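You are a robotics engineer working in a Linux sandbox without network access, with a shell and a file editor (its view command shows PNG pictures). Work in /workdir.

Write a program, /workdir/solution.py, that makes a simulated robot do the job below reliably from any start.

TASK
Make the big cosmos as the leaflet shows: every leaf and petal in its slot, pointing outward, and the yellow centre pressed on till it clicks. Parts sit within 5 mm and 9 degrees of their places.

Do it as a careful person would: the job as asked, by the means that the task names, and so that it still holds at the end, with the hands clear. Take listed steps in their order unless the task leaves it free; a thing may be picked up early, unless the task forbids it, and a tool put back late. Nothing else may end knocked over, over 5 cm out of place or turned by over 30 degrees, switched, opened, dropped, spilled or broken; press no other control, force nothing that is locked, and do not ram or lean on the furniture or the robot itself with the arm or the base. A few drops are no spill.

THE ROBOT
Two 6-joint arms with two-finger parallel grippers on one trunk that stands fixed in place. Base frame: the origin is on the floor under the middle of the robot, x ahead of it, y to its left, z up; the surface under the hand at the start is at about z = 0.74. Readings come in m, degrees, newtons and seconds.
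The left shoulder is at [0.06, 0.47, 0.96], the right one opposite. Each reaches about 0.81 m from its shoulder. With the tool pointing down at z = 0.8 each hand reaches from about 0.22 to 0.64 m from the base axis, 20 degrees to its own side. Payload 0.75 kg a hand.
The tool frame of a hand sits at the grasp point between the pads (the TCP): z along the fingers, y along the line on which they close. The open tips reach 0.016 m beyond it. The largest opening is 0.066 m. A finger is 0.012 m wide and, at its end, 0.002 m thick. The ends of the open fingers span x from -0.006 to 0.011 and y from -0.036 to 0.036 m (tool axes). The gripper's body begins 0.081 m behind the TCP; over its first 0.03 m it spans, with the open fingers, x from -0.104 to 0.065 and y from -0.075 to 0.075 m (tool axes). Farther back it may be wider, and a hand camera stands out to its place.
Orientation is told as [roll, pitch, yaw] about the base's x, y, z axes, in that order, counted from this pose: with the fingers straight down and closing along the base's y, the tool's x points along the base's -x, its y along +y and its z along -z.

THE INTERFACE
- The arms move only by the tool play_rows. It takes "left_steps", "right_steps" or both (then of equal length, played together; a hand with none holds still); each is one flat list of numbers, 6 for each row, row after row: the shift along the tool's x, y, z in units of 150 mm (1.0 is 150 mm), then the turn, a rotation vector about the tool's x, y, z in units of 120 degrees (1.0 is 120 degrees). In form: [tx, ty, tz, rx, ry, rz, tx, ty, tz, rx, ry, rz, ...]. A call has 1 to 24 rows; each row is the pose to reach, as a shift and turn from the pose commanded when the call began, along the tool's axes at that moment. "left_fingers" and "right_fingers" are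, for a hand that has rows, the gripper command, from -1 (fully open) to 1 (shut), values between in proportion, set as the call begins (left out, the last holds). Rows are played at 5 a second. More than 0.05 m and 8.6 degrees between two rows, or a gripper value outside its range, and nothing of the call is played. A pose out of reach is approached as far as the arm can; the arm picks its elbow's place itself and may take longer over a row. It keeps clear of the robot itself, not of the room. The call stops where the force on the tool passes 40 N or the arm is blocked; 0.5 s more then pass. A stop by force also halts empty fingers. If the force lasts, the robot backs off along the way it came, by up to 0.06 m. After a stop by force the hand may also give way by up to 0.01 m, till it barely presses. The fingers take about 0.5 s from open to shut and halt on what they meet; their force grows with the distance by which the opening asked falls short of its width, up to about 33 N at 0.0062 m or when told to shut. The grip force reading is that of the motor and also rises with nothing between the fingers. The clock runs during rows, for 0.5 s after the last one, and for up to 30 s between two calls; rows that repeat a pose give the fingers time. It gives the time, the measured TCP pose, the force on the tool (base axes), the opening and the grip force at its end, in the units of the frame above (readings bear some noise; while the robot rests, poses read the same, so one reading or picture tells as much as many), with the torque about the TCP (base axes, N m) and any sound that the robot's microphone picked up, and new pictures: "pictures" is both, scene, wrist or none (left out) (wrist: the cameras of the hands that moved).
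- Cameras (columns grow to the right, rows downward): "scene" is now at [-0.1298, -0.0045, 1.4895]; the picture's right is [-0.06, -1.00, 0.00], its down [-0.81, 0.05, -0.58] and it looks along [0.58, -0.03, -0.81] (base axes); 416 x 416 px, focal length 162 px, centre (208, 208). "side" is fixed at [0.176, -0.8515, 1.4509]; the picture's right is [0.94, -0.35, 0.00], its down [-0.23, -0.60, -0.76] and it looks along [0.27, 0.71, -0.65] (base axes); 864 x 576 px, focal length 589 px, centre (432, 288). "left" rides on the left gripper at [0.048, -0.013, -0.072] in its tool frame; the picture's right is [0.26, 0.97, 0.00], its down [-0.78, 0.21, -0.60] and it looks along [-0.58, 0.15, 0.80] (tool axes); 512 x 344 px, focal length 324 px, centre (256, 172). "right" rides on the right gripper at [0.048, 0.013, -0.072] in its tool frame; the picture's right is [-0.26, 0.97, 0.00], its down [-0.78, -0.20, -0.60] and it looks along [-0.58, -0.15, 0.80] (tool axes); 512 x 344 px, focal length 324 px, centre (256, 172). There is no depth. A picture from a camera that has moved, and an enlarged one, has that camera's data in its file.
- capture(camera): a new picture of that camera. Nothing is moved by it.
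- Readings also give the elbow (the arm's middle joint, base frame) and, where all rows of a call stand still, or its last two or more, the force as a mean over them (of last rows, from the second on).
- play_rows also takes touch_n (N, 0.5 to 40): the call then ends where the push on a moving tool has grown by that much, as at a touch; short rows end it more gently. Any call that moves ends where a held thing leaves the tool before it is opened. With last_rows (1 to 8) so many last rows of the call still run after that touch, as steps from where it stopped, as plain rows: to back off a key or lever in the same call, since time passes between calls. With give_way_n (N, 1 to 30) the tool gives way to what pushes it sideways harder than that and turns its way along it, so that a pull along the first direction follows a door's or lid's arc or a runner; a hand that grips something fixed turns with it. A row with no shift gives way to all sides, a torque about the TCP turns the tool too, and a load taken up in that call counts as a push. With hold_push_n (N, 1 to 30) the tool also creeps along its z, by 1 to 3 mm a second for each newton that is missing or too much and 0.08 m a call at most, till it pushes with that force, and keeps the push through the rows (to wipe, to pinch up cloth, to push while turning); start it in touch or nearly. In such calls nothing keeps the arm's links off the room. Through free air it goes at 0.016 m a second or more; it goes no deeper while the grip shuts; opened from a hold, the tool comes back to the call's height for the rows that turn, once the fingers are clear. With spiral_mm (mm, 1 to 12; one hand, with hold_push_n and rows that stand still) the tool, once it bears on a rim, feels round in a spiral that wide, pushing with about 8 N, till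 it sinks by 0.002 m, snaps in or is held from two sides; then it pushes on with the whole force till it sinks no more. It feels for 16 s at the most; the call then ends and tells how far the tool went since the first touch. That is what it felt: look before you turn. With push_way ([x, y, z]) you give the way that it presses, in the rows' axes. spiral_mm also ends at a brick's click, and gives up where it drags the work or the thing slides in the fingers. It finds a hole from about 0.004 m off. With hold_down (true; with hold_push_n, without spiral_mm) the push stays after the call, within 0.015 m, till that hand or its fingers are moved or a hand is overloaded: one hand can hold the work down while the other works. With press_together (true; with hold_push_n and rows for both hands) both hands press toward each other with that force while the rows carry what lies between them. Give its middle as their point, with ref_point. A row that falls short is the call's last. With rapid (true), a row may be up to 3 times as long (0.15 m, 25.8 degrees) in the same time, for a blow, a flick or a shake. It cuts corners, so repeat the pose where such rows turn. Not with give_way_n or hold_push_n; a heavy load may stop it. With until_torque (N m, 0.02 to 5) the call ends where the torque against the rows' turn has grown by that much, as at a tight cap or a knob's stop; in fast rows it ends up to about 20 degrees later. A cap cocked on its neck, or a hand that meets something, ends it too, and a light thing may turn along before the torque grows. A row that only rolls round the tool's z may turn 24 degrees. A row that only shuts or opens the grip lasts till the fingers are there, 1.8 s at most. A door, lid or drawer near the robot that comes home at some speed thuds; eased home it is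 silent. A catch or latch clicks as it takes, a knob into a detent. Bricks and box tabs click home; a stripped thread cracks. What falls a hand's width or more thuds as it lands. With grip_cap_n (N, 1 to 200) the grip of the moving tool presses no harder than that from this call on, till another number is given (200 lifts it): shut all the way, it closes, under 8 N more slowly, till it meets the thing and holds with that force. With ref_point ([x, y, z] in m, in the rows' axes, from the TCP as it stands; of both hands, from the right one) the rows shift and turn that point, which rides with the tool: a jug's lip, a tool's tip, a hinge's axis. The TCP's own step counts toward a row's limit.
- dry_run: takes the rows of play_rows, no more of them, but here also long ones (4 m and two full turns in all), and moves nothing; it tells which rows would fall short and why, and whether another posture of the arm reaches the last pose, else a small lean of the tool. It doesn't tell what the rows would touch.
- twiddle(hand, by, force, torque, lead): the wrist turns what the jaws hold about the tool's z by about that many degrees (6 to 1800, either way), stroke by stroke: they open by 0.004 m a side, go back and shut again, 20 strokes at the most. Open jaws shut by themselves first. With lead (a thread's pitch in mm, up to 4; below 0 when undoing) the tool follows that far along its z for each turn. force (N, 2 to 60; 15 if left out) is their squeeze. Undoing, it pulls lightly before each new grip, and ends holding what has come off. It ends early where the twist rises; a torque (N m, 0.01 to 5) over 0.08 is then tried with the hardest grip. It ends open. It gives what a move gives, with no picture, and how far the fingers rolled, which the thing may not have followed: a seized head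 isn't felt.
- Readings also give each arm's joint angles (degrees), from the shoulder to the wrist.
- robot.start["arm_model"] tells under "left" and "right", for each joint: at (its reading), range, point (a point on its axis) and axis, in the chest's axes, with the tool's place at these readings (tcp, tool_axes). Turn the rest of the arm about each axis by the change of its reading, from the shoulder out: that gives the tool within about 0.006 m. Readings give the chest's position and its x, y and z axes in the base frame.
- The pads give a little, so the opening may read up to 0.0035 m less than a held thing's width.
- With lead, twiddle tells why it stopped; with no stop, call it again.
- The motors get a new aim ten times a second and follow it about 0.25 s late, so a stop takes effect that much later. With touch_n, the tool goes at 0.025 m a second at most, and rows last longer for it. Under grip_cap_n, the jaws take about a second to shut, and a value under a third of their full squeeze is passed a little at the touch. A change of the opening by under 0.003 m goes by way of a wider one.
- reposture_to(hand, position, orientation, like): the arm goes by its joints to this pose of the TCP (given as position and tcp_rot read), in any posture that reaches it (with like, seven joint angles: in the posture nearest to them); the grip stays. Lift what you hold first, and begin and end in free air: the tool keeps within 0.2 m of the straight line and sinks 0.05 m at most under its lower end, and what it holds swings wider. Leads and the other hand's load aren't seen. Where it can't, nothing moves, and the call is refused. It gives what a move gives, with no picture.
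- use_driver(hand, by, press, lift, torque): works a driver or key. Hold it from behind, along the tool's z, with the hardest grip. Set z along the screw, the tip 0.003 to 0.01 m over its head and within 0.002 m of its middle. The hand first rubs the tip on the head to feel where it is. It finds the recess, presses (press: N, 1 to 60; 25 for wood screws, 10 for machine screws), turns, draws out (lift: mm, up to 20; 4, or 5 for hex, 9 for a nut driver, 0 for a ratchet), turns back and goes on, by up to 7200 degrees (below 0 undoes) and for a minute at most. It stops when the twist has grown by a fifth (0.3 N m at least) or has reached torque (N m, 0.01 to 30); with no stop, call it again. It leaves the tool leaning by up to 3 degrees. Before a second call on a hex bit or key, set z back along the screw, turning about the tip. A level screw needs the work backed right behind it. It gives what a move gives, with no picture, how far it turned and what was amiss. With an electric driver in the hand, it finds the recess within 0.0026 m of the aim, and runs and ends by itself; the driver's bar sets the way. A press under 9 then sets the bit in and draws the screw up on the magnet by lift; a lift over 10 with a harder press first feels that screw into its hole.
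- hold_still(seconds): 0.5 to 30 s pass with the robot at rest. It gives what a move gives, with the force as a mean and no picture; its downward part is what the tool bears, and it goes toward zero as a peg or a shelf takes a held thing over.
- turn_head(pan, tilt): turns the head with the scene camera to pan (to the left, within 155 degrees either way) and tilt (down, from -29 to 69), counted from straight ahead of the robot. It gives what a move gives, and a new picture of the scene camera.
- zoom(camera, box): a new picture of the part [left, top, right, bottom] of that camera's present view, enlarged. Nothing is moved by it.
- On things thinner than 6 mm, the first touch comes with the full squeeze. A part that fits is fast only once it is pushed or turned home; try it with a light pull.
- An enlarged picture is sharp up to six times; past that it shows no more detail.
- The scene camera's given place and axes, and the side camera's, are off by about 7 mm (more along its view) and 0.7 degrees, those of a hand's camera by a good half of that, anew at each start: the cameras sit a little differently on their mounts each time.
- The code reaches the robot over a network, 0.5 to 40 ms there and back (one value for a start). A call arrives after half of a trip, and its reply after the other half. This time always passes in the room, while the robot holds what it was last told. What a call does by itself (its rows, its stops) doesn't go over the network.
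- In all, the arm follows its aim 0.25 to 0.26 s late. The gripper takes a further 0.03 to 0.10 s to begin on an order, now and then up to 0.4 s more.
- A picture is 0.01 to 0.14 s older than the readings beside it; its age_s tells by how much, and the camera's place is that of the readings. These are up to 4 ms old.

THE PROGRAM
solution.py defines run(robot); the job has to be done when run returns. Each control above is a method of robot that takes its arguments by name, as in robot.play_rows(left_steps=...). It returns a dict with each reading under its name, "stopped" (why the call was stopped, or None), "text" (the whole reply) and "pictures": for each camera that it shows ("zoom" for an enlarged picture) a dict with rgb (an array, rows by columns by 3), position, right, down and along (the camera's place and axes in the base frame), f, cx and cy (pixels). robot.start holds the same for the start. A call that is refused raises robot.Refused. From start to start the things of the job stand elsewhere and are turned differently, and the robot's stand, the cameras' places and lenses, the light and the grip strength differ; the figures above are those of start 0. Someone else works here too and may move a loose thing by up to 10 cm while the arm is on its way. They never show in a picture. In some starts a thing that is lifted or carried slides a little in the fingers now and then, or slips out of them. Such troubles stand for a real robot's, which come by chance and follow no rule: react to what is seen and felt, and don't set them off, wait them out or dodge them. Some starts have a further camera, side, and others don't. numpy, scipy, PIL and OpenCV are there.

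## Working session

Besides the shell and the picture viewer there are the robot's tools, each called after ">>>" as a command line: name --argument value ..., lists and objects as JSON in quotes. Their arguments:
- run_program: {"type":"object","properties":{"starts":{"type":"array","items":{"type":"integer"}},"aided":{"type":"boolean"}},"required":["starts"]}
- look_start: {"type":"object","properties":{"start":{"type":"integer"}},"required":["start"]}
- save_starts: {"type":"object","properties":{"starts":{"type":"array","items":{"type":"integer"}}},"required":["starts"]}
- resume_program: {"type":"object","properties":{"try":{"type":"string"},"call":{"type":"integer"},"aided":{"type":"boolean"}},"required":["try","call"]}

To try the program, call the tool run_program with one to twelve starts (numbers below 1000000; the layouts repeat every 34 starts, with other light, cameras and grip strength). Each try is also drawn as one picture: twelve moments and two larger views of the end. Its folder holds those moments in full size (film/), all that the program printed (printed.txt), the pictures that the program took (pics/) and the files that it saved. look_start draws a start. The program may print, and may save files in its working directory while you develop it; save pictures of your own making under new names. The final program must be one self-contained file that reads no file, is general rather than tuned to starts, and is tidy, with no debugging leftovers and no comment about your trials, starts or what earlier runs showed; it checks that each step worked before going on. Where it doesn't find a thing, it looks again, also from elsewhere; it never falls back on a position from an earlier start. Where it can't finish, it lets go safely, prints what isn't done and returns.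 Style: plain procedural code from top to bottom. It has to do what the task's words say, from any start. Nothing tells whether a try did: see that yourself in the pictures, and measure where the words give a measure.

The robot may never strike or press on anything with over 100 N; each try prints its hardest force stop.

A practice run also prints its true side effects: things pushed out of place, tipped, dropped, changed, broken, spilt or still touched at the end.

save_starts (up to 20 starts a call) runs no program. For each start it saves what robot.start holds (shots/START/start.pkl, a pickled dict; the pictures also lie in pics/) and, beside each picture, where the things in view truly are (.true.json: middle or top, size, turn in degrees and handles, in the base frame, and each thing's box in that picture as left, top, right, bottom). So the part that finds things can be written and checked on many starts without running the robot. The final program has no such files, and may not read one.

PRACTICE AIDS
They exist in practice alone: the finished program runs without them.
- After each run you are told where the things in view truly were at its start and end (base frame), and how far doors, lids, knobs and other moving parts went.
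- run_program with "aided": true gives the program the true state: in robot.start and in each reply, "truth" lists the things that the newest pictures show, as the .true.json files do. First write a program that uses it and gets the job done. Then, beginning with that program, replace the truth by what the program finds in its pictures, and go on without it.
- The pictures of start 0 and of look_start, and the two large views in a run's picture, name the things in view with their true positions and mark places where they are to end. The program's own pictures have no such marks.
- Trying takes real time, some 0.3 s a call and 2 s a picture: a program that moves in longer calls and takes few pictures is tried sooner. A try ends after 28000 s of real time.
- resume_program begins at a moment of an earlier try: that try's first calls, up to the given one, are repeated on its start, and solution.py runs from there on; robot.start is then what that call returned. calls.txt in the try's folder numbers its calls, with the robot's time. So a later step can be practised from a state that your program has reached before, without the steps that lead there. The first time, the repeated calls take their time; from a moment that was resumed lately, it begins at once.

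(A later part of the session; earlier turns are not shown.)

```bash
cd /workdir; cat src/a_geom.py src/b_model.py
```

```text
from types import SimpleNamespace as Record

import cv2
import numpy as np
from scipy import ndimage
from scipy.spatial.transform import Rotation

MM = 0.001
DEG = np.pi / 180
TABLE = 0.74
UP = np.array([0.0, 0.0, 1.0])
DOWN = np.diag([-1.0, 1.0, -1.0, 1.0])
RANDOM = np.random.default_rng(0)


class Trouble(Exception):
    """A step did not go as planned."""


# ---------------------------------------------------------------- poses (4 x 4, stackable)

def shift(x=0.0, y=0.0, z=0.0):
    x, y, z = np.broadcast_arrays(x, y, z)
    T = np.tile(np.eye(4), x.shape + (1, 1))
    T[..., :3, 3] = np.stack([x, y, z], -1)
    return T


def turn(axis, angle):
    i, j = {"x": (1, 2), "y": (2, 0), "z": (0, 1)}[axis]
    T = np.tile(np.eye(4), np.shape(angle) + (1, 1))
    T[..., i, i] = T[..., j, j] = np.cos(angle)
    T[..., j, i], T[..., i, j] = np.sin(angle), -np.sin(angle)
    return T


def inv(T):
    return np.linalg.inv(T)


def carry(T, points):
    """Points (n x 3) as the pose or poses T carry them."""
    return points @ np.swapaxes(T[..., :3, :3], -1, -2) + T[..., None, :3, 3]


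def nudged(T, step):
    """T shifted by step[:3] and turned about its own origin by step[3:], in the outer axes."""
    step = np.asarray(step, float)
    out = np.broadcast_to(T, np.broadcast_shapes(T.shape, step.shape[:-1] + (4, 4))).copy()
    out[..., :3, 3] += step[..., :3]
    if step.shape[-1] == 6:
        out[..., :3, :3] = Rotation.from_rotvec(step[..., 3:]).as_matrix() @ out[..., :3, :3]
    return out


def raised(T, distance):
    return nudged(T, [0, 0, distance])


def drawn_back(T, distance):
    return T @ shift(0, 0, -distance)


def gap(A, B):
    """The step that nudges A onto B."""
    return np.r_[B[:3, 3] - A[:3, 3], Rotation.from_matrix(B[:3, :3] @ A[:3, :3].T).as_rotvec()]


def norm(v):
    return np.linalg.norm(v, axis=-1)


def grid(*axes):
    return [a.ravel() for a in np.meshgrid(*axes, indexing="ij")]


def in_batches(function, items, size):
    """function(items), worked out a batch at a time to spare memory."""
    return np.hstack([[]] + [function(items[k:k + size]) for k in range(0, len(items), size)])


def heading(T):
    """Direction of a part's blade on the table, taken from its crosswise axis."""
    return np.arctan2(-T[..., 0, 1], T[..., 1, 1])


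# ---------------------------------------------------------------- arm kinematics

UPPER, BEND, FORE, WRIST = np.hypot(0.0595, 0.3), np.arctan2(0.0595, 0.3), 0.3, 0.1998
JOINT_LOW = np.array([-170, -95, 16, -120, 13, -163]) * DEG
JOINT_HIGH = np.array([170, 67, 170, 120, 119, 163]) * DEG


def wrist_of(arm, T):
    return T[..., :3, 3] - WRIST * T[..., :3, 2] - arm.shoulder


def arm_frame(wrist):
    """The first three joint angles for a wrist place, and the forearm's axes."""
    elbow = np.arccos(np.clip((norm(wrist) ** 2 - UPPER ** 2 - FORE ** 2) / (2 * UPPER * FORE), -1, 1))
    waist = np.arctan2(wrist[..., 1], wrist[..., 0])
    lift = (np.arctan2(norm(wrist[..., :2]), wrist[..., 2]) - BEND
            - np.arctan2(FORE * np.sin(elbow), UPPER + FORE * np.cos(elbow)))
    return [waist, lift, elbow + BEND], turn("z", waist) @ turn("y", lift + elbow + BEND)


def joints_for(arm, T):
    first, forearm = arm_frame(wrist_of(arm, T))
    M = np.swapaxes(forearm, -1, -2) @ T
    return np.stack(first + [np.arctan2(M[..., 1, 2], M[..., 0, 2]), np.arccos(np.clip(M[..., 2, 2], -1, 1)),
                             np.arctan2(M[..., 2, 1], -M[..., 2, 0])], -1)


def tool_at(arm, wrist, last):
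    """The tool's pose for a wrist place and the last three joint angles."""
    T = arm_frame(wrist)[1] @ turn("z", last[..., 0]) @ turn("y", last[..., 1]) @ turn("z", last[..., 2])
    T[..., :3, 3] = arm.shoulder + wrist + WRIST * T[..., :3, 2]
    return T


def tool_for(arm, q):
    lift, fold = q[..., 1] + BEND, q[..., 1] + q[..., 2]
    radius, z = UPPER * np.sin(lift) + FORE * np.sin(fold), UPPER * np.cos(lift) + FORE * np.cos(fold)
    return tool_at(arm, np.stack([radius * np.cos(q[..., 0]), radius * np.sin(q[..., 0]), z], -1), q[..., 3:])


def joint_room(arm, T):
    """How far the joints stay from their limits."""
    q = joints_for(arm, T)
    return np.minimum(q - JOINT_LOW, JOINT_HIGH - q).min(-1)


# ---------------------------------------------------------------- shapes

def box(xs, ys, zs):
    """All points with these coordinates, which are given in mm."""
    return np.c_[tuple(grid(xs, ys, zs))] * MM


def arc(radius, z, angles):
    c, s = np.cos(angles), np.sin(angles)
    return np.c_[radius * c, radius * s, z + 0 * c], np.c_[-s, c, 0 * c]


def rings(*profile, count=36):
    """Points round the z axis for each (radius, z) in mm."""
    return np.vstack([arc(radius * MM, z * MM, np.arange(count) * 2 * np.pi / count)[0] for radius, z in profile])


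def mirrored(points):
    return np.vstack([points, points * [1, -1, 1]])


# A leaf or petal has its origin under its tab, z along the tab and x toward the blade.
HALF_X, HALF_Y, CHAMFER, TAB, COLLAR = 2.9 * MM, 5.9 * MM, 3 * MM, 16 * MM, 29.9 * MM
RIMS = {  # one half of each blade's rim, in mm
    "large": [(3.1, 6.4, 28.3), (9.1, 8.4, 30.3), (16.2, 12.1, 32.6), (24.5, 17.4, 35.5), (34.8, 24.1, 38.9),
              (42.2, 28.5, 41.3), (50.2, 31.8, 43.6), (56.8, 32.4, 45.2), (62.5, 31.1, 46.1), (71.5, 24.3, 46.3),
              (82.6, 17, 46.5), (83.1, 12.7, 45), (82.6, 8.5, 43.4), (87.8, 0, 44.6)],
    "small": [(3.6, 6.5, 29.7), (6.6, 7.4, 32.3), (12.2, 10.2, 36.9), (16.3, 12.6, 40.1), (20.9, 15.4, 43.6),
              (25, 17.6, 46.6), (29.3, 19.3, 49.4), (33.6, 19.8, 51.9), (37.3, 18.9, 53.6), (45.1, 13.3, 55.1),
              (48.5, 10.7, 55.5), (48.8, 8, 54.4), (48.5, 5.3, 53.5), (51.6, 0, 54.2)],
    "leaf": [(2.2, 6.4, 30.8), (8.5, 12.2, 34.4), (16.9, 16.9, 38.7), (25.8, 19.7, 42.9), (32.9, 20.4, 45.7),
             (39.2, 20, 47.9), (45.4, 18.6, 49.7), (52.3, 16, 51.2), (60.8, 11.7, 52.3), (69, 6.2, 52.5),
             (76.7, 0, 52.5)]}
RIMS = {kind: np.array(rim) * MM for kind, rim in RIMS.items()}
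BLADES = {kind: np.polyfit(rim[:-2, 0], rim[:-2, 2], 1) for kind, rim in RIMS.items()}  # z as a line in x
LYING = {"large": 27 * DEG, "small": 47 * DEG, "leaf": 34 * DEG, "centre": 0.0}  # tilt when resting on the table
FALLEN = {"large": (31, 63, 194), "small": (40, 67, 211), "leaf": (45, 60, 204)}  # keeled over, on its side, its back
HEAD = shift(0, 0, COLLAR)

# The yellow centre has its origin in the middle of its flat underside.
DOME = rings((19.3, 0), (19.3, 13.5), (15.3, 18.2), (8, 21.5), (1, 22.6))

PIECES = {kind: [box((-2.9, 2.9), (-5.9, 5.9), heights) for heights in ((0, 16), (16, 30))]
          + [mirrored(rim[k:k + 2]) for k in range(len(rim) - 1)] for kind, rim in RIMS.items()}
PIECES["centre"] = [DOME]
BODY = {kind: np.vstack([PIECES[kind][0], mirrored(rim), rim * [1, 0, 1]]) for kind, rim in RIMS.items()}
BODY["centre"] = rings((19.3, 0), (18, 16), count=12)

# The stand has its origin in the middle of the green disc's top.
DISC_R, DISC_H, BOSS_R, PEG_H = 54 * MM, 14 * MM, 8 * MM, 27 * MM
BASE_R, BASE_TOP, STAND_H, RACK_H = 75 * MM, -95 * MM, 125 * MM, 20 * MM
BASE, STEM, DISC = rings((75, -125), (75, -95)), rings((8, -95), (8, 29)), rings((54, 0), (54, -14), (10, -30))
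BOSS, PEG = rings((8, 0), (8, 17), count=24), rings((3.9, 17), (3.9, 24.5), (2.6, 27), count=16)
SLOT_X, SLOT_Y, DEPTH, PEG_DEPTH = 3.3 * MM, 6.3 * MM, 14 * MM, 9.5 * MM
SLOTS = {"leaf": turn("z", np.array([-20, -160]) * DEG) @ shift(66 * MM, 0, BASE_TOP),  # in the leaflet's order
         "large": turn("z", np.arange(0, 360, 45) * DEG) @ shift(45 * MM),
         "small": turn("z", np.arange(18, 360, 72) * DEG) @ shift(25 * MM),
         "centre": shift(0, 0, [PEG_H])}
ORDER = list(SLOTS)
SEATS = {kind: slots @ shift(0, 0, -PEG_DEPTH if kind == "centre" else -DEPTH) for kind, slots in SLOTS.items()}
SLUMP = shift(-0.55 * MM) @ turn("y", 3.7 * DEG)  # a seated part leans outward as far as its slot lets it

# The hand, in the tool frame. A finger's y counts from its inner face.
PAD = np.array([3.4, 0, 17]) * MM  # between the fingertips
FINGER = np.vstack([box((-1.5, 8.5), (0, 2.5), (17.4,)), box((-24, 22), (6, 28), (-45,)),
                    box((-24, 22), (8, 36), (-62,))])
FINGERTIP = np.vstack([box((-1.5, 8.5), (0, 2.5), (17,)), box((-5, 10.5), (1, 7), (7,)),
                       box((-9, 13), (2, 12), (-5,)), box((-14, 1, 16), (3, 18), (-20,))])
HAND = np.vstack([box((-20, 0, 22), (-38, -15, 15, 38), (-40,)), box((-20, 27), np.linspace(-75, 75, 7), (-68,)),
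                  box((-20, 27), (-75, 75), (-100,)), box((-114, -88, -62, -40), (-22, 0, 22), (-90,)),
                  box((-114,), (-22, 0, 22), (-135,)), box((48, 68), (-26, 0, 26), (-68,)),
                  box((68,), (-26, 0, 26), (-94,)), rings((42, -150), (42, -220), count=8)])


def segments(pieces):
    """Sample points and their tangents along straight pieces (from, to, count)."""
    a, b, count = (np.repeat(column, [piece[2] for piece in pieces], 0) for column in zip(*pieces))
    along = (np.hstack([np.arange(piece[2]) for piece in pieces]) + 0.5) / count * 0.9 + 0.05
    return a + (b - a) * along[:, None], (b - a) / norm(b - a)[:, None]


def finger_edges(opening):
    corners = np.array([(7.96, 0.24, 17.38), (-1.23, 0.1, 17.13), (-12.17, 3.08, -14),
                        (8.58, 2.48, 16.59), (14.88, 15.42, -14)]) * MM + [0, opening / 2, 0]
    return segments([(c[i], c[j], count) for c in (corners, corners * [1, -1, 1])
                     for i, j, count in ((0, 1, 4), (1, 2, 12), (3, 4, 10))])


def seen_from(eye, points):
    """Where the points show to an eye that looks at the origin, in units of its focal length."""
    rays = (points - eye) @ np.linalg.svd(eye[None])[2].T
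    return rays[:, 1:] / np.maximum(abs(rays[:, :1]), 0.01)


def silhouette(points, eye):
    """The outline of a convex body from the place eye."""
    outline = points[cv2.convexHull(seen_from(eye, points).astype("f4"), returnPoints=False)[:, 0]]
    return segments([(a, b, 1 + int(norm(b - a) / 0.004)) for a, b in zip(outline, np.roll(outline, 1, 0))])


def unhidden(points, pieces, eye):
    """Which of the points no convex piece hides from the place eye."""
    def pixels(places):
        return np.clip(seen_from(eye, places) * 200 + 250, 0, 499).astype("i4")

    depths = np.full((500, 500), np.inf, "f4")
    for piece in sorted(pieces, key=lambda piece: -norm(piece - eye).max()):
        cv2.fillConvexPoly(depths, cv2.convexHull(pixels(piece)), float(norm(piece - eye).max()))
    columns, rows = pixels(points).T
    return norm(points - eye) < cv2.erode(depths, np.ones((3, 3)))[rows, columns] + 2 * MM


OUTLINES = {kind: segments([(a, b, 3) for half in (rim, rim * [1, -1, 1]) for a, b in zip(half, half[1:])])
            for kind, rim in RIMS.items()}


def part_edges(kind, eye, with_tab=True):
    """The edges of a part that show from the place eye."""
    if kind == "centre":
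        return silhouette(DOME, eye)
    corners = [(HALF_X, HALF_Y), (-HALF_X, HALF_Y), (-HALF_X, -HALF_Y), (HALF_X, -HALF_Y)]
    facing = [eye[1] > HALF_Y, eye[0] < -HALF_X, eye[1] < -HALF_Y, eye[0] > HALF_X]
    pieces = []
    for i, (c, d) in enumerate(zip(corners, corners[1:] + corners[:1])):
        if facing[i] != facing[i - 1]:
            pieces.append(((*c, TAB + MM), (*c, COLLAR - MM), 6))
            if with_tab:
                pieces.append(((*c, CHAMFER + MM), (*c, TAB - MM), 6))
        if facing[i]:
            pieces.append(((*c, TAB), (*d, TAB), 5))
            if with_tab:
                pieces.append(((*c, CHAMFER), (*d, CHAMFER), 5))
        elif i != 3:
            pieces.append(((*c, COLLAR), (*d, COLLAR), 4))
    rim, (slope, level), (points, tangents) = RIMS[kind], BLADES[kind], segments(pieces)
    under, over = (p @ [-slope, 0, 1] - level for p in (points, eye))
    x, y, _ = (points + (eye - points) * (under / (under - over))[:, None]).T
    seen = (under * over > 0) | (abs(y) > np.interp(x, rim[:, 0], rim[:, 1], -1, -1) + MM)
    return np.vstack([points[seen], OUTLINES[kind][0]]), np.vstack([tangents[seen], OUTLINES[kind][1]])


def blade_points(kind, across, wider=0.0):
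    rim = RIMS[kind][1:-1] + [0, wider, 0]
    return np.vstack([rim * [1, share, 1] for share in across])


INSIDE = {kind: blade_points(kind, (-0.8, -0.3, 0.3, 0.8)) for kind in RIMS}
AROUND = {kind: np.vstack([blade_points(kind, (1, -1), 5 * MM), rim[-1] + box((5,), (-8, 0, 8), (0,))])
          for kind, rim in RIMS.items()}
INSIDE["centre"], AROUND["centre"] = rings((6, 10), (15, 10), count=12), rings((29, 10), count=24)
MIDDLE = {kind: points.mean(0) for kind, points in INSIDE.items()}


def slot_edges(slots):
    points, tangents = segments(
        [((s * SLOT_X, -4.5 * MM, 0), (s * SLOT_X, 4.5 * MM, 0), 5) for s in (1, -1)]
        + [((-2 * MM, s * SLOT_Y, 0), (2 * MM, s * SLOT_Y, 0), 3) for s in (1, -1)])
    return carry(slots, points).reshape(-1, 3), (tangents @ np.swapaxes(slots[:, :3, :3], 1, 2)).reshape(-1, 3)


def pieces_at(kind, T):
    return [carry(T, piece) for piece in PIECES[kind]]


def seated_pieces(stand, filled):
    return [piece for kind in SEATS for seat in SEATS[kind][filled[kind]]
            for piece in pieces_at(kind, stand @ seat @ SLUMP)]
```

```bash
cd /workdir; cat src/d_motion.py src/h_run.py
```

```text
# ---------------------------------------------------------------- moving the arms

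REACH, LOWEST_LIFT = 0.597, 68 * DEG
SAFE_HEIGHT = 0.94
SAG = np.array([0, -0.8, 0.8, 0, -1.2, 0]) * DEG  # how far the aim lies from a joint that only bears its load
DRAG = np.array([0.17, 0.68, 0.47, 0.17, 0.22, 0.25]) * DEG  # how much farther to keep it moving against friction


def told(arm):
    roll, pitch, yaw = np.array(arm.reply[arm.name + "_tcp_rot"]) * DEG
    return shift(*arm.reply[arm.name + "_position"]) @ turn("z", yaw) @ turn("y", pitch) @ turn("x", roll) @ DOWN


def twisted(arm, T, sign=1):
    """The pose T turned about the TCP by what the wrist's joints are off, or back."""
    out = tool_for(arm, joints_for(arm, T) + sign * arm.twist)
    out[..., :3, 3] = T[..., :3, 3]
    return out


def reading(arm):
    return twisted(arm, told(arm))


def opening_of(arm):
    return arm.reply[arm.name + "_opening"]


def make_arm(robot, name):
    """An arm, with its camera's place mended by how the fingers show in its picture."""
    side, picture = 1 if name == "left" else -1, robot.start["pictures"][name]
    arm = Record(robot=robot, name=name, side=side, shoulder=np.array([0.06, 0.47 * side, 0.96]), reply=robot.start,
                 sag=SAG, twist=np.zeros(6), tuned=False, offset=np.zeros(3), tint=tint_of(picture["rgb"]),
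                 kind=None, held=None, met=0.0, stand=None, parked=False, heard="")
    arm.aim = shift(*told(arm)[:3, 3]) @ DOWN
    view = make_view(picture, arm.tint)
    arm.lens = Record(f=view.f, centre=view.centre, size=np.array(view.light.shape[::-1]))
    given = view.T = inv(told(arm)) @ view.T
    view.rgb = np.clip(view.rgb.mean(2), 35, 110)[..., None].repeat(3, 2)
    fits = [fit_edges([view], lambda eye: finger_edges(opening_of(arm)), shift(*place), spread_of(5, 0.3),
                      (7, 5, 3, 1.5, 1, 0.6, 0.6)) for place in box(*[(-6, 0, 6)] * 3)]
    arm.mount = inv(max(fits, key=lambda fit: fit[1])[0]) @ given
    return arm


def line(A, B, stride, degrees=6):
    step = gap(A, B)
    count = int(max(norm(step[:3]) / stride, norm(step[3:]) / (degrees * DEG))) + 1
    return list(nudged(A, np.outer(np.arange(1, count + 1) / count, step)))


def find_aim(arm):
    """After the robot has changed the motors' aim by itself, take it to be where the tool rests."""
    arm.aim = tool_for(arm, joints_for(arm, told(arm)) + arm.sag * (not arm.reply["stopped"]))


def play(arm, aims, opening=None, **touch):
    """Aim the motors at these poses in turn. Any stop is trouble, unless a touch is asked for."""
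    fingers = {} if opening is None else {arm.name + "_fingers": float(np.clip(1 - opening / 0.033, -1, 1))}
    arm.parked = False
    while aims:
        aims = [row for A, B in zip([arm.aim, *aims], aims) for row in line(A, B, 0.049, 8.5)]
        rows = [gap(np.eye(4), inv(arm.aim) @ T) / np.repeat([0.15, 120 * DEG], 3) for T in aims[:24]]
        arm.reply = arm.robot.play_rows(**{arm.name + "_steps": np.ravel(rows).tolist()}, **fingers, **touch)
        arm.aim, aims = aims[len(rows) - 1], aims[24:]
        arm.heard += "".join(text for text in arm.reply["text"].splitlines() if text.startswith("heard"))
        if arm.reply["stopped"] or "out of reach" in arm.reply["text"]:
            find_aim(arm)
        if arm.reply["stopped"] and not touch:
            raise Trouble(f"the {arm.name} arm was stopped: {arm.reply['stopped']}")


def grip(arm, opening):
    play(arm, [arm.aim] * 2, opening)
    return opening_of(arm)


def drive(arm, path, gain=0.0, opening=None, **touch):
    """Take the joints through these angles against sag and friction, and learn that share of what they miss."""
    start = joints_for(arm, told(arm))
    moving = (abs(path - start) > 0.07 * DEG).any(0)
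    path = np.where(moving, path, start)
    steps = np.diff([start, *path], axis=0)
    if abs(steps).max() > 1 or abs(path[-1, [3, 5]]).max() > 173 * DEG:
        raise Trouble(f"the {arm.name} wrist can't turn that far")
    play(arm, list(tool_for(arm, path + arm.sag + DRAG * np.sign(steps))), opening, **touch)
    if gain and not arm.reply["stopped"] and "out of reach" not in arm.reply["text"]:
        sag = arm.sag + gain * (path[-1] - joints_for(arm, told(arm)))
        arm.sag = np.clip(sag, SAG - DEG, SAG + DEG)
        arm.aim = tool_for(arm, joints_for(arm, arm.aim) + arm.sag - sag)  # the rest is no sag but a drifted aim


def within_reach(arm, T):
    """What the motors must read for the pose T, leaned about the fingertips as far as the arm's reach asks for."""
    T = twisted(arm, T, -1)
    for _ in range(5):
        wrist = wrist_of(arm, T)
        axis = np.cross(T[:3, 2], wrist / norm(wrist))
        bend = max(np.arctan2(norm(wrist[:2]), wrist[2]) - BEND - LOWEST_LIFT, 0)
        excess = np.clip(norm(wrist) - min(REACH, (UPPER + FORE) * np.cos(bend)), 0, 0.012)
        T = nudged(T @ shift(*PAD), np.r_[0, 0, 0, axis * excess / 0.217 / max(axis @ axis, 0.1)]) @ shift(*-PAD)
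    return T


def glide(arm, T, gain=0.0, stride=0.02, opening=None, **touch):
    """Go straight to T. Gives how far off the fingertips are."""
    drive(arm, joints_for(arm, np.array(line(told(arm), within_reach(arm, T), stride))), gain, opening, **touch)
    return norm((reading(arm) - T)[:3] @ np.r_[PAD, 1])


def relax(arm):
    """Stop pressing, without moving."""
    drive(arm, joints_for(arm, told(arm))[None])


def sink_onto(arm, point, target, beyond):
    """Take a point of the tool through a target just under it, and that far beyond.

    The large joints move only in jerks, so the wrist takes aim first and then the shoulder alone moves.
    """
    for _ in range(6):
        q = joints_for(arm, told(arm))
        places = carry(twisted(arm, tool_for(arm, q + 1e-4 * np.eye(6)[[1, 3, 4]])), point[None])[:, 0]
        here = carry(twisted(arm, tool_for(arm, q)), point[None])[0]
        slopes = (places - here).T / 1e-4
        shoulder, roll, bend = np.clip(np.linalg.solve(slopes, target - here), -4 * DEG, 4 * DEG)
        if norm(slopes[:, 1:] @ [roll, bend]) < 0.6 * MM:
            break
        drive(arm, q + [[0, 0, 0, roll, bend, -roll * np.cos(q[4])]], 0.5)
    step = np.eye(6)[1] * (shoulder - beyond / slopes[2, 0])
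    drive(arm, joints_for(arm, told(arm)) + np.outer([0.5, 1], step))


def unflip(arm):
    """Bring a wrist that has flipped over back to its usual posture, high above the table."""
    play(arm, [raised(arm.aim, max(1.1 - arm.aim[2, 3], 0))])
    waist = float(joints_for(arm, told(arm))[0])
    place = arm.shoulder + [0.35 * np.cos(waist), 0.35 * np.sin(waist), 0.14]
    arm.reply = arm.robot.reposture_to(hand=arm.name, position=place.tolist(), orientation=[0, 0, waist / DEG],
                                       like=[-arm.side * waist / DEG, 10, 0, 70, 0, 100, 0])
    find_aim(arm)


def travel(arm, T, height=SAFE_HEIGHT, opening=None):
    """Go up, across with the hand and its load above that height, and gently down to T."""
    if arm.reply[arm.name + "_joint angles"][5] < 2:
        unflip(arm)
    ends = np.stack([told(arm), within_reach(arm, T)])
    wrists, q = wrist_of(arm, ends), joints_for(arm, ends)
    share = np.linspace(0, 1, 120)[:, None]
    waist, radius, z = (np.c_[q[:, 0], norm(wrists[:, :2]), wrists[:, 2]].T @ np.c_[1 - share, share].T)
    last = (1 - share) * q[0, 3:] + share * q[1, 3:]

    def poses(waist, radius, z, last):
        radius = np.minimum(radius, np.sqrt(max(REACH, *norm(wrists)) ** 2 - z ** 2))
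        return tool_at(arm, np.c_[radius * np.cos(waist), radius * np.sin(waist), z], last)

    points = np.vstack([HAND, box((3,), (-36, 36), (17,))] + ([carry(arm.held, BODY[arm.kind])] if arm.kind else []))
    lowest = carry(poses(waist, radius, z, last), points)[..., 2].min(1)
    high = poses(waist, radius, z + np.maximum(height - lowest, 0), last)
    rows = [ends[0]]
    for leg, stride in ((high[:1], 0.042), (high, 0.042), (ends[1:], 0.024)):
        for pose, following in zip(leg, [*leg[1:], None]):
            step = None if following is None else gap(rows[-1], following)
            if step is None or norm(step[:3]) > 0.04 or norm(step[3:]) > 7.8 * DEG:
                rows += line(rows[-1], pose, stride, 8) if norm(gap(rows[-1], pose)) > 1e-4 else []
    last_row = rows.pop()
    rows += [nudged(last_row, 0.2 * gap(last_row, rows[-1])), last_row] if rows else [last_row]
    drive(arm, joints_for(arm, np.array(rows)), 0.7, opening)
    if norm((told(arm) - ends[1])[:3, 3]) > 0.04:
        raise Trouble(f"the {arm.name} arm did not get where it was sent")


def look(arm, point=None, half=None):
    """A view from the hand's camera, enlarged to show that far (half) round a point if one is given."""
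    if point is None:
        picture = arm.robot.capture(camera=arm.name)["pictures"][arm.name]
    else:
        camera, size = Record(T=reading(arm) @ arm.mount, **vars(arm.lens)), arm.lens.size / 2
        reach = size * np.clip(half * camera.f / norm(point - camera.T[:3, 3]) / size[1], 1 / 6, 1)
        middle = np.clip(project(camera, point), reach, 2 * size - reach)
        frame = np.r_[middle - reach, middle + reach].tolist()
        picture = arm.robot.zoom(camera=arm.name, box=frame)["pictures"]["zoom"]
    view = make_view(picture, arm.tint)
    view.tool = reading(arm)
    view.T = view.tool @ arm.mount
    fingers = [carry(view.tool, (FINGER + [0, opening_of(arm) / 2, 0]) * [1, side, 1]) for side in (1, -1)]
    return hide(view, fingers, int(view.f / 130))


def park(arm):
    if not arm.parked:
        travel(arm, shift(*arm.shoulder) @ turn("z", 40 * DEG * arm.side) @ shift(0.3, 0, 0.03) @ DOWN)
        arm.parked = True


# ---------------------------------------------------------------- the job

MOST_STEPS, MOST_TROUBLES, MOST_DEAD_ENDS = 200, 25, 7


def survey(job):
    for arm in job.arms:
        park(arm)
    before = job.stand
    take_stock(job, scene_view(job))
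    job.stale = False
    if before is None or norm(gap(before, job.stand) * [1, 1, 1, 0.1, 0.1, 0.1]) > 0.025:
        job.goal, job.may_slide = None, True
        for arm in job.arms:
            arm.stand = None


def glance(job, kind, point):
    """What a hand's camera finds of this kind round a point, from a side picked at random."""
    arm = job.arms[int(point[1] < 0)]
    use(job, arm)
    like = shift(*point) @ turn("z", RANDOM.uniform(-2, 2) - arm.side * 0.5) @ DOWN
    travel(arm, nudged(viewing_pose(job, arm, point, like, 0.25), arm.offset), opening=OPEN)
    view = look(arm)
    view = hide(Record(**{**vars(view), "T": nudged(view.T, -arm.offset)}), stand_pieces(job.stand, job.filled), 6)
    return [Record(kind=kind, pose=settled(job, kind, T, view.T[:3, 3]),
                   score=score - 0.2 * (1 - in_sight(view, carry(T, BODY[kind])).mean()))
            for T, score in find_parts(view, kind, 2) if at_cells(bulk(job.cells), middle_of(kind, T)) < 0.6]


def search(job, kind):
    """Look for a missing part again: from the head, then with the hands wherever it may be."""
    survey(job)
    if sure_parts(job, kind):
        return
    places = [*carry(shift(*job.stand[:3, 3]), rings((90, -115), count=4)),
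              *box((380, 560), range(-500, 501, 200), (TABLE / MM,))]
    points = [*(place_of(hint) for hint in sorted(job.hints, key=lambda hint: -hint.score) if hint.kind == kind),
              np.r_[job.left_at, TABLE], *sorted(places, key=lambda place: norm(place[:2] - job.left_at))]
    best = None
    while points and (best is None or belief(job, best) < SURE):
        point = points.pop(0)
        for part in glance(job, kind, point):
            if belief(job, part) > (0.5 if best is None else belief(job, best)):
                best, points = part, [place_of(part)] + points
    if best is None:
        job.dead_ends.append(job.stand)
        job.goal = choose_goal(job, True)
        raise Trouble(f"a {kind} part is nowhere to be seen")
    best.score, job.stale = SEEN_CLOSELY, True
    job.parts = [part for part in job.parts if part.kind != kind] + best_parts(job, kind, job.parts + [best])


def recover(job):
    """After any trouble: forget what is not truly held, get the hands clear, and look at everything anew."""
    job.shaken, job.stale = False, True
    for pick in job.failed:
        pick.part.score = min(pick.part.score, SURE)
    for arm in job.arms:
        if arm.kind and opening_of(arm) < EMPTY:
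            arm.kind, job.left_at = None, told(arm)[:2, 3]
        if not arm.parked:
            if not arm.kind and arm.reply[arm.name + "_grip_force"] > 5:
                grip(arm, min(opening_of(arm) + 0.015, OPEN))
            play(arm, line(arm.aim, drawn_back(arm.aim, 0.035), 0.02))


def step(job):
    kind, arm = phase_of(job), next((arm for arm in job.arms if arm.kind), None)
    if arm:
        use(job, arm)
        seat = choose_seat(job, arm) if arm.kind == kind and job.goal is None and well_held(arm) else None
        return insert(job, arm, *seat) if seat else set_down(job, arm)
    if job.goal is None and not sure_parts(job, kind):
        return search(job, kind)
    pick = next_pick(job)
    return take(job, pick) if pick else slide_stand(job)


def finish(job):
    """Leave the hands empty and clear, and tell what isn't done."""
    for arm in job.arms:
        for action in (lambda: recover(job) if job.shaken else None, lambda: set_down(job, arm) if arm.kind else None,
                       lambda: park(arm)):
            try:
                action()
            except (Trouble, job.robot.Refused) as trouble:
                print(trouble)
    for kind, filled in job.filled.items():
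        if missing := (~filled | job.lost.get(kind, False)).sum():
            print(f"not done: {missing} of {len(filled)} {kind} parts are not in place")


def run(robot):
    job = Record(robot=robot, arms=[make_arm(robot, name) for name in ("left", "right")], boxes=None, cells=None,
                 tilt=50, stand=None, goal=None, may_slide=True, in_vain=0, parts=[], hints=[], failed=[],
                 dead_ends=[], lost={}, left_at=np.array([0.45, 0]), backdrop=np.nan, stale=True, shaken=False,
                 filled={kind: np.zeros(len(slots), bool) for kind, slots in SLOTS.items()},
                 misses={kind: np.zeros(len(slots), int) for kind, slots in SLOTS.items()})
    work(job)


def work(job):
    troubles = 0
    for _ in range(MOST_STEPS):
        try:
            if job.shaken:
                recover(job)
            if job.stale:
                survey(job)
            if phase_of(job) is None or len(job.dead_ends) > MOST_DEAD_ENDS:
                break
            step(job)
        except (Trouble, job.robot.Refused) as trouble:
            print(trouble)
            job.shaken, troubles = True, troubles + 1
            if troubles > MOST_TROUBLES:
                break
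    finish(job)
```

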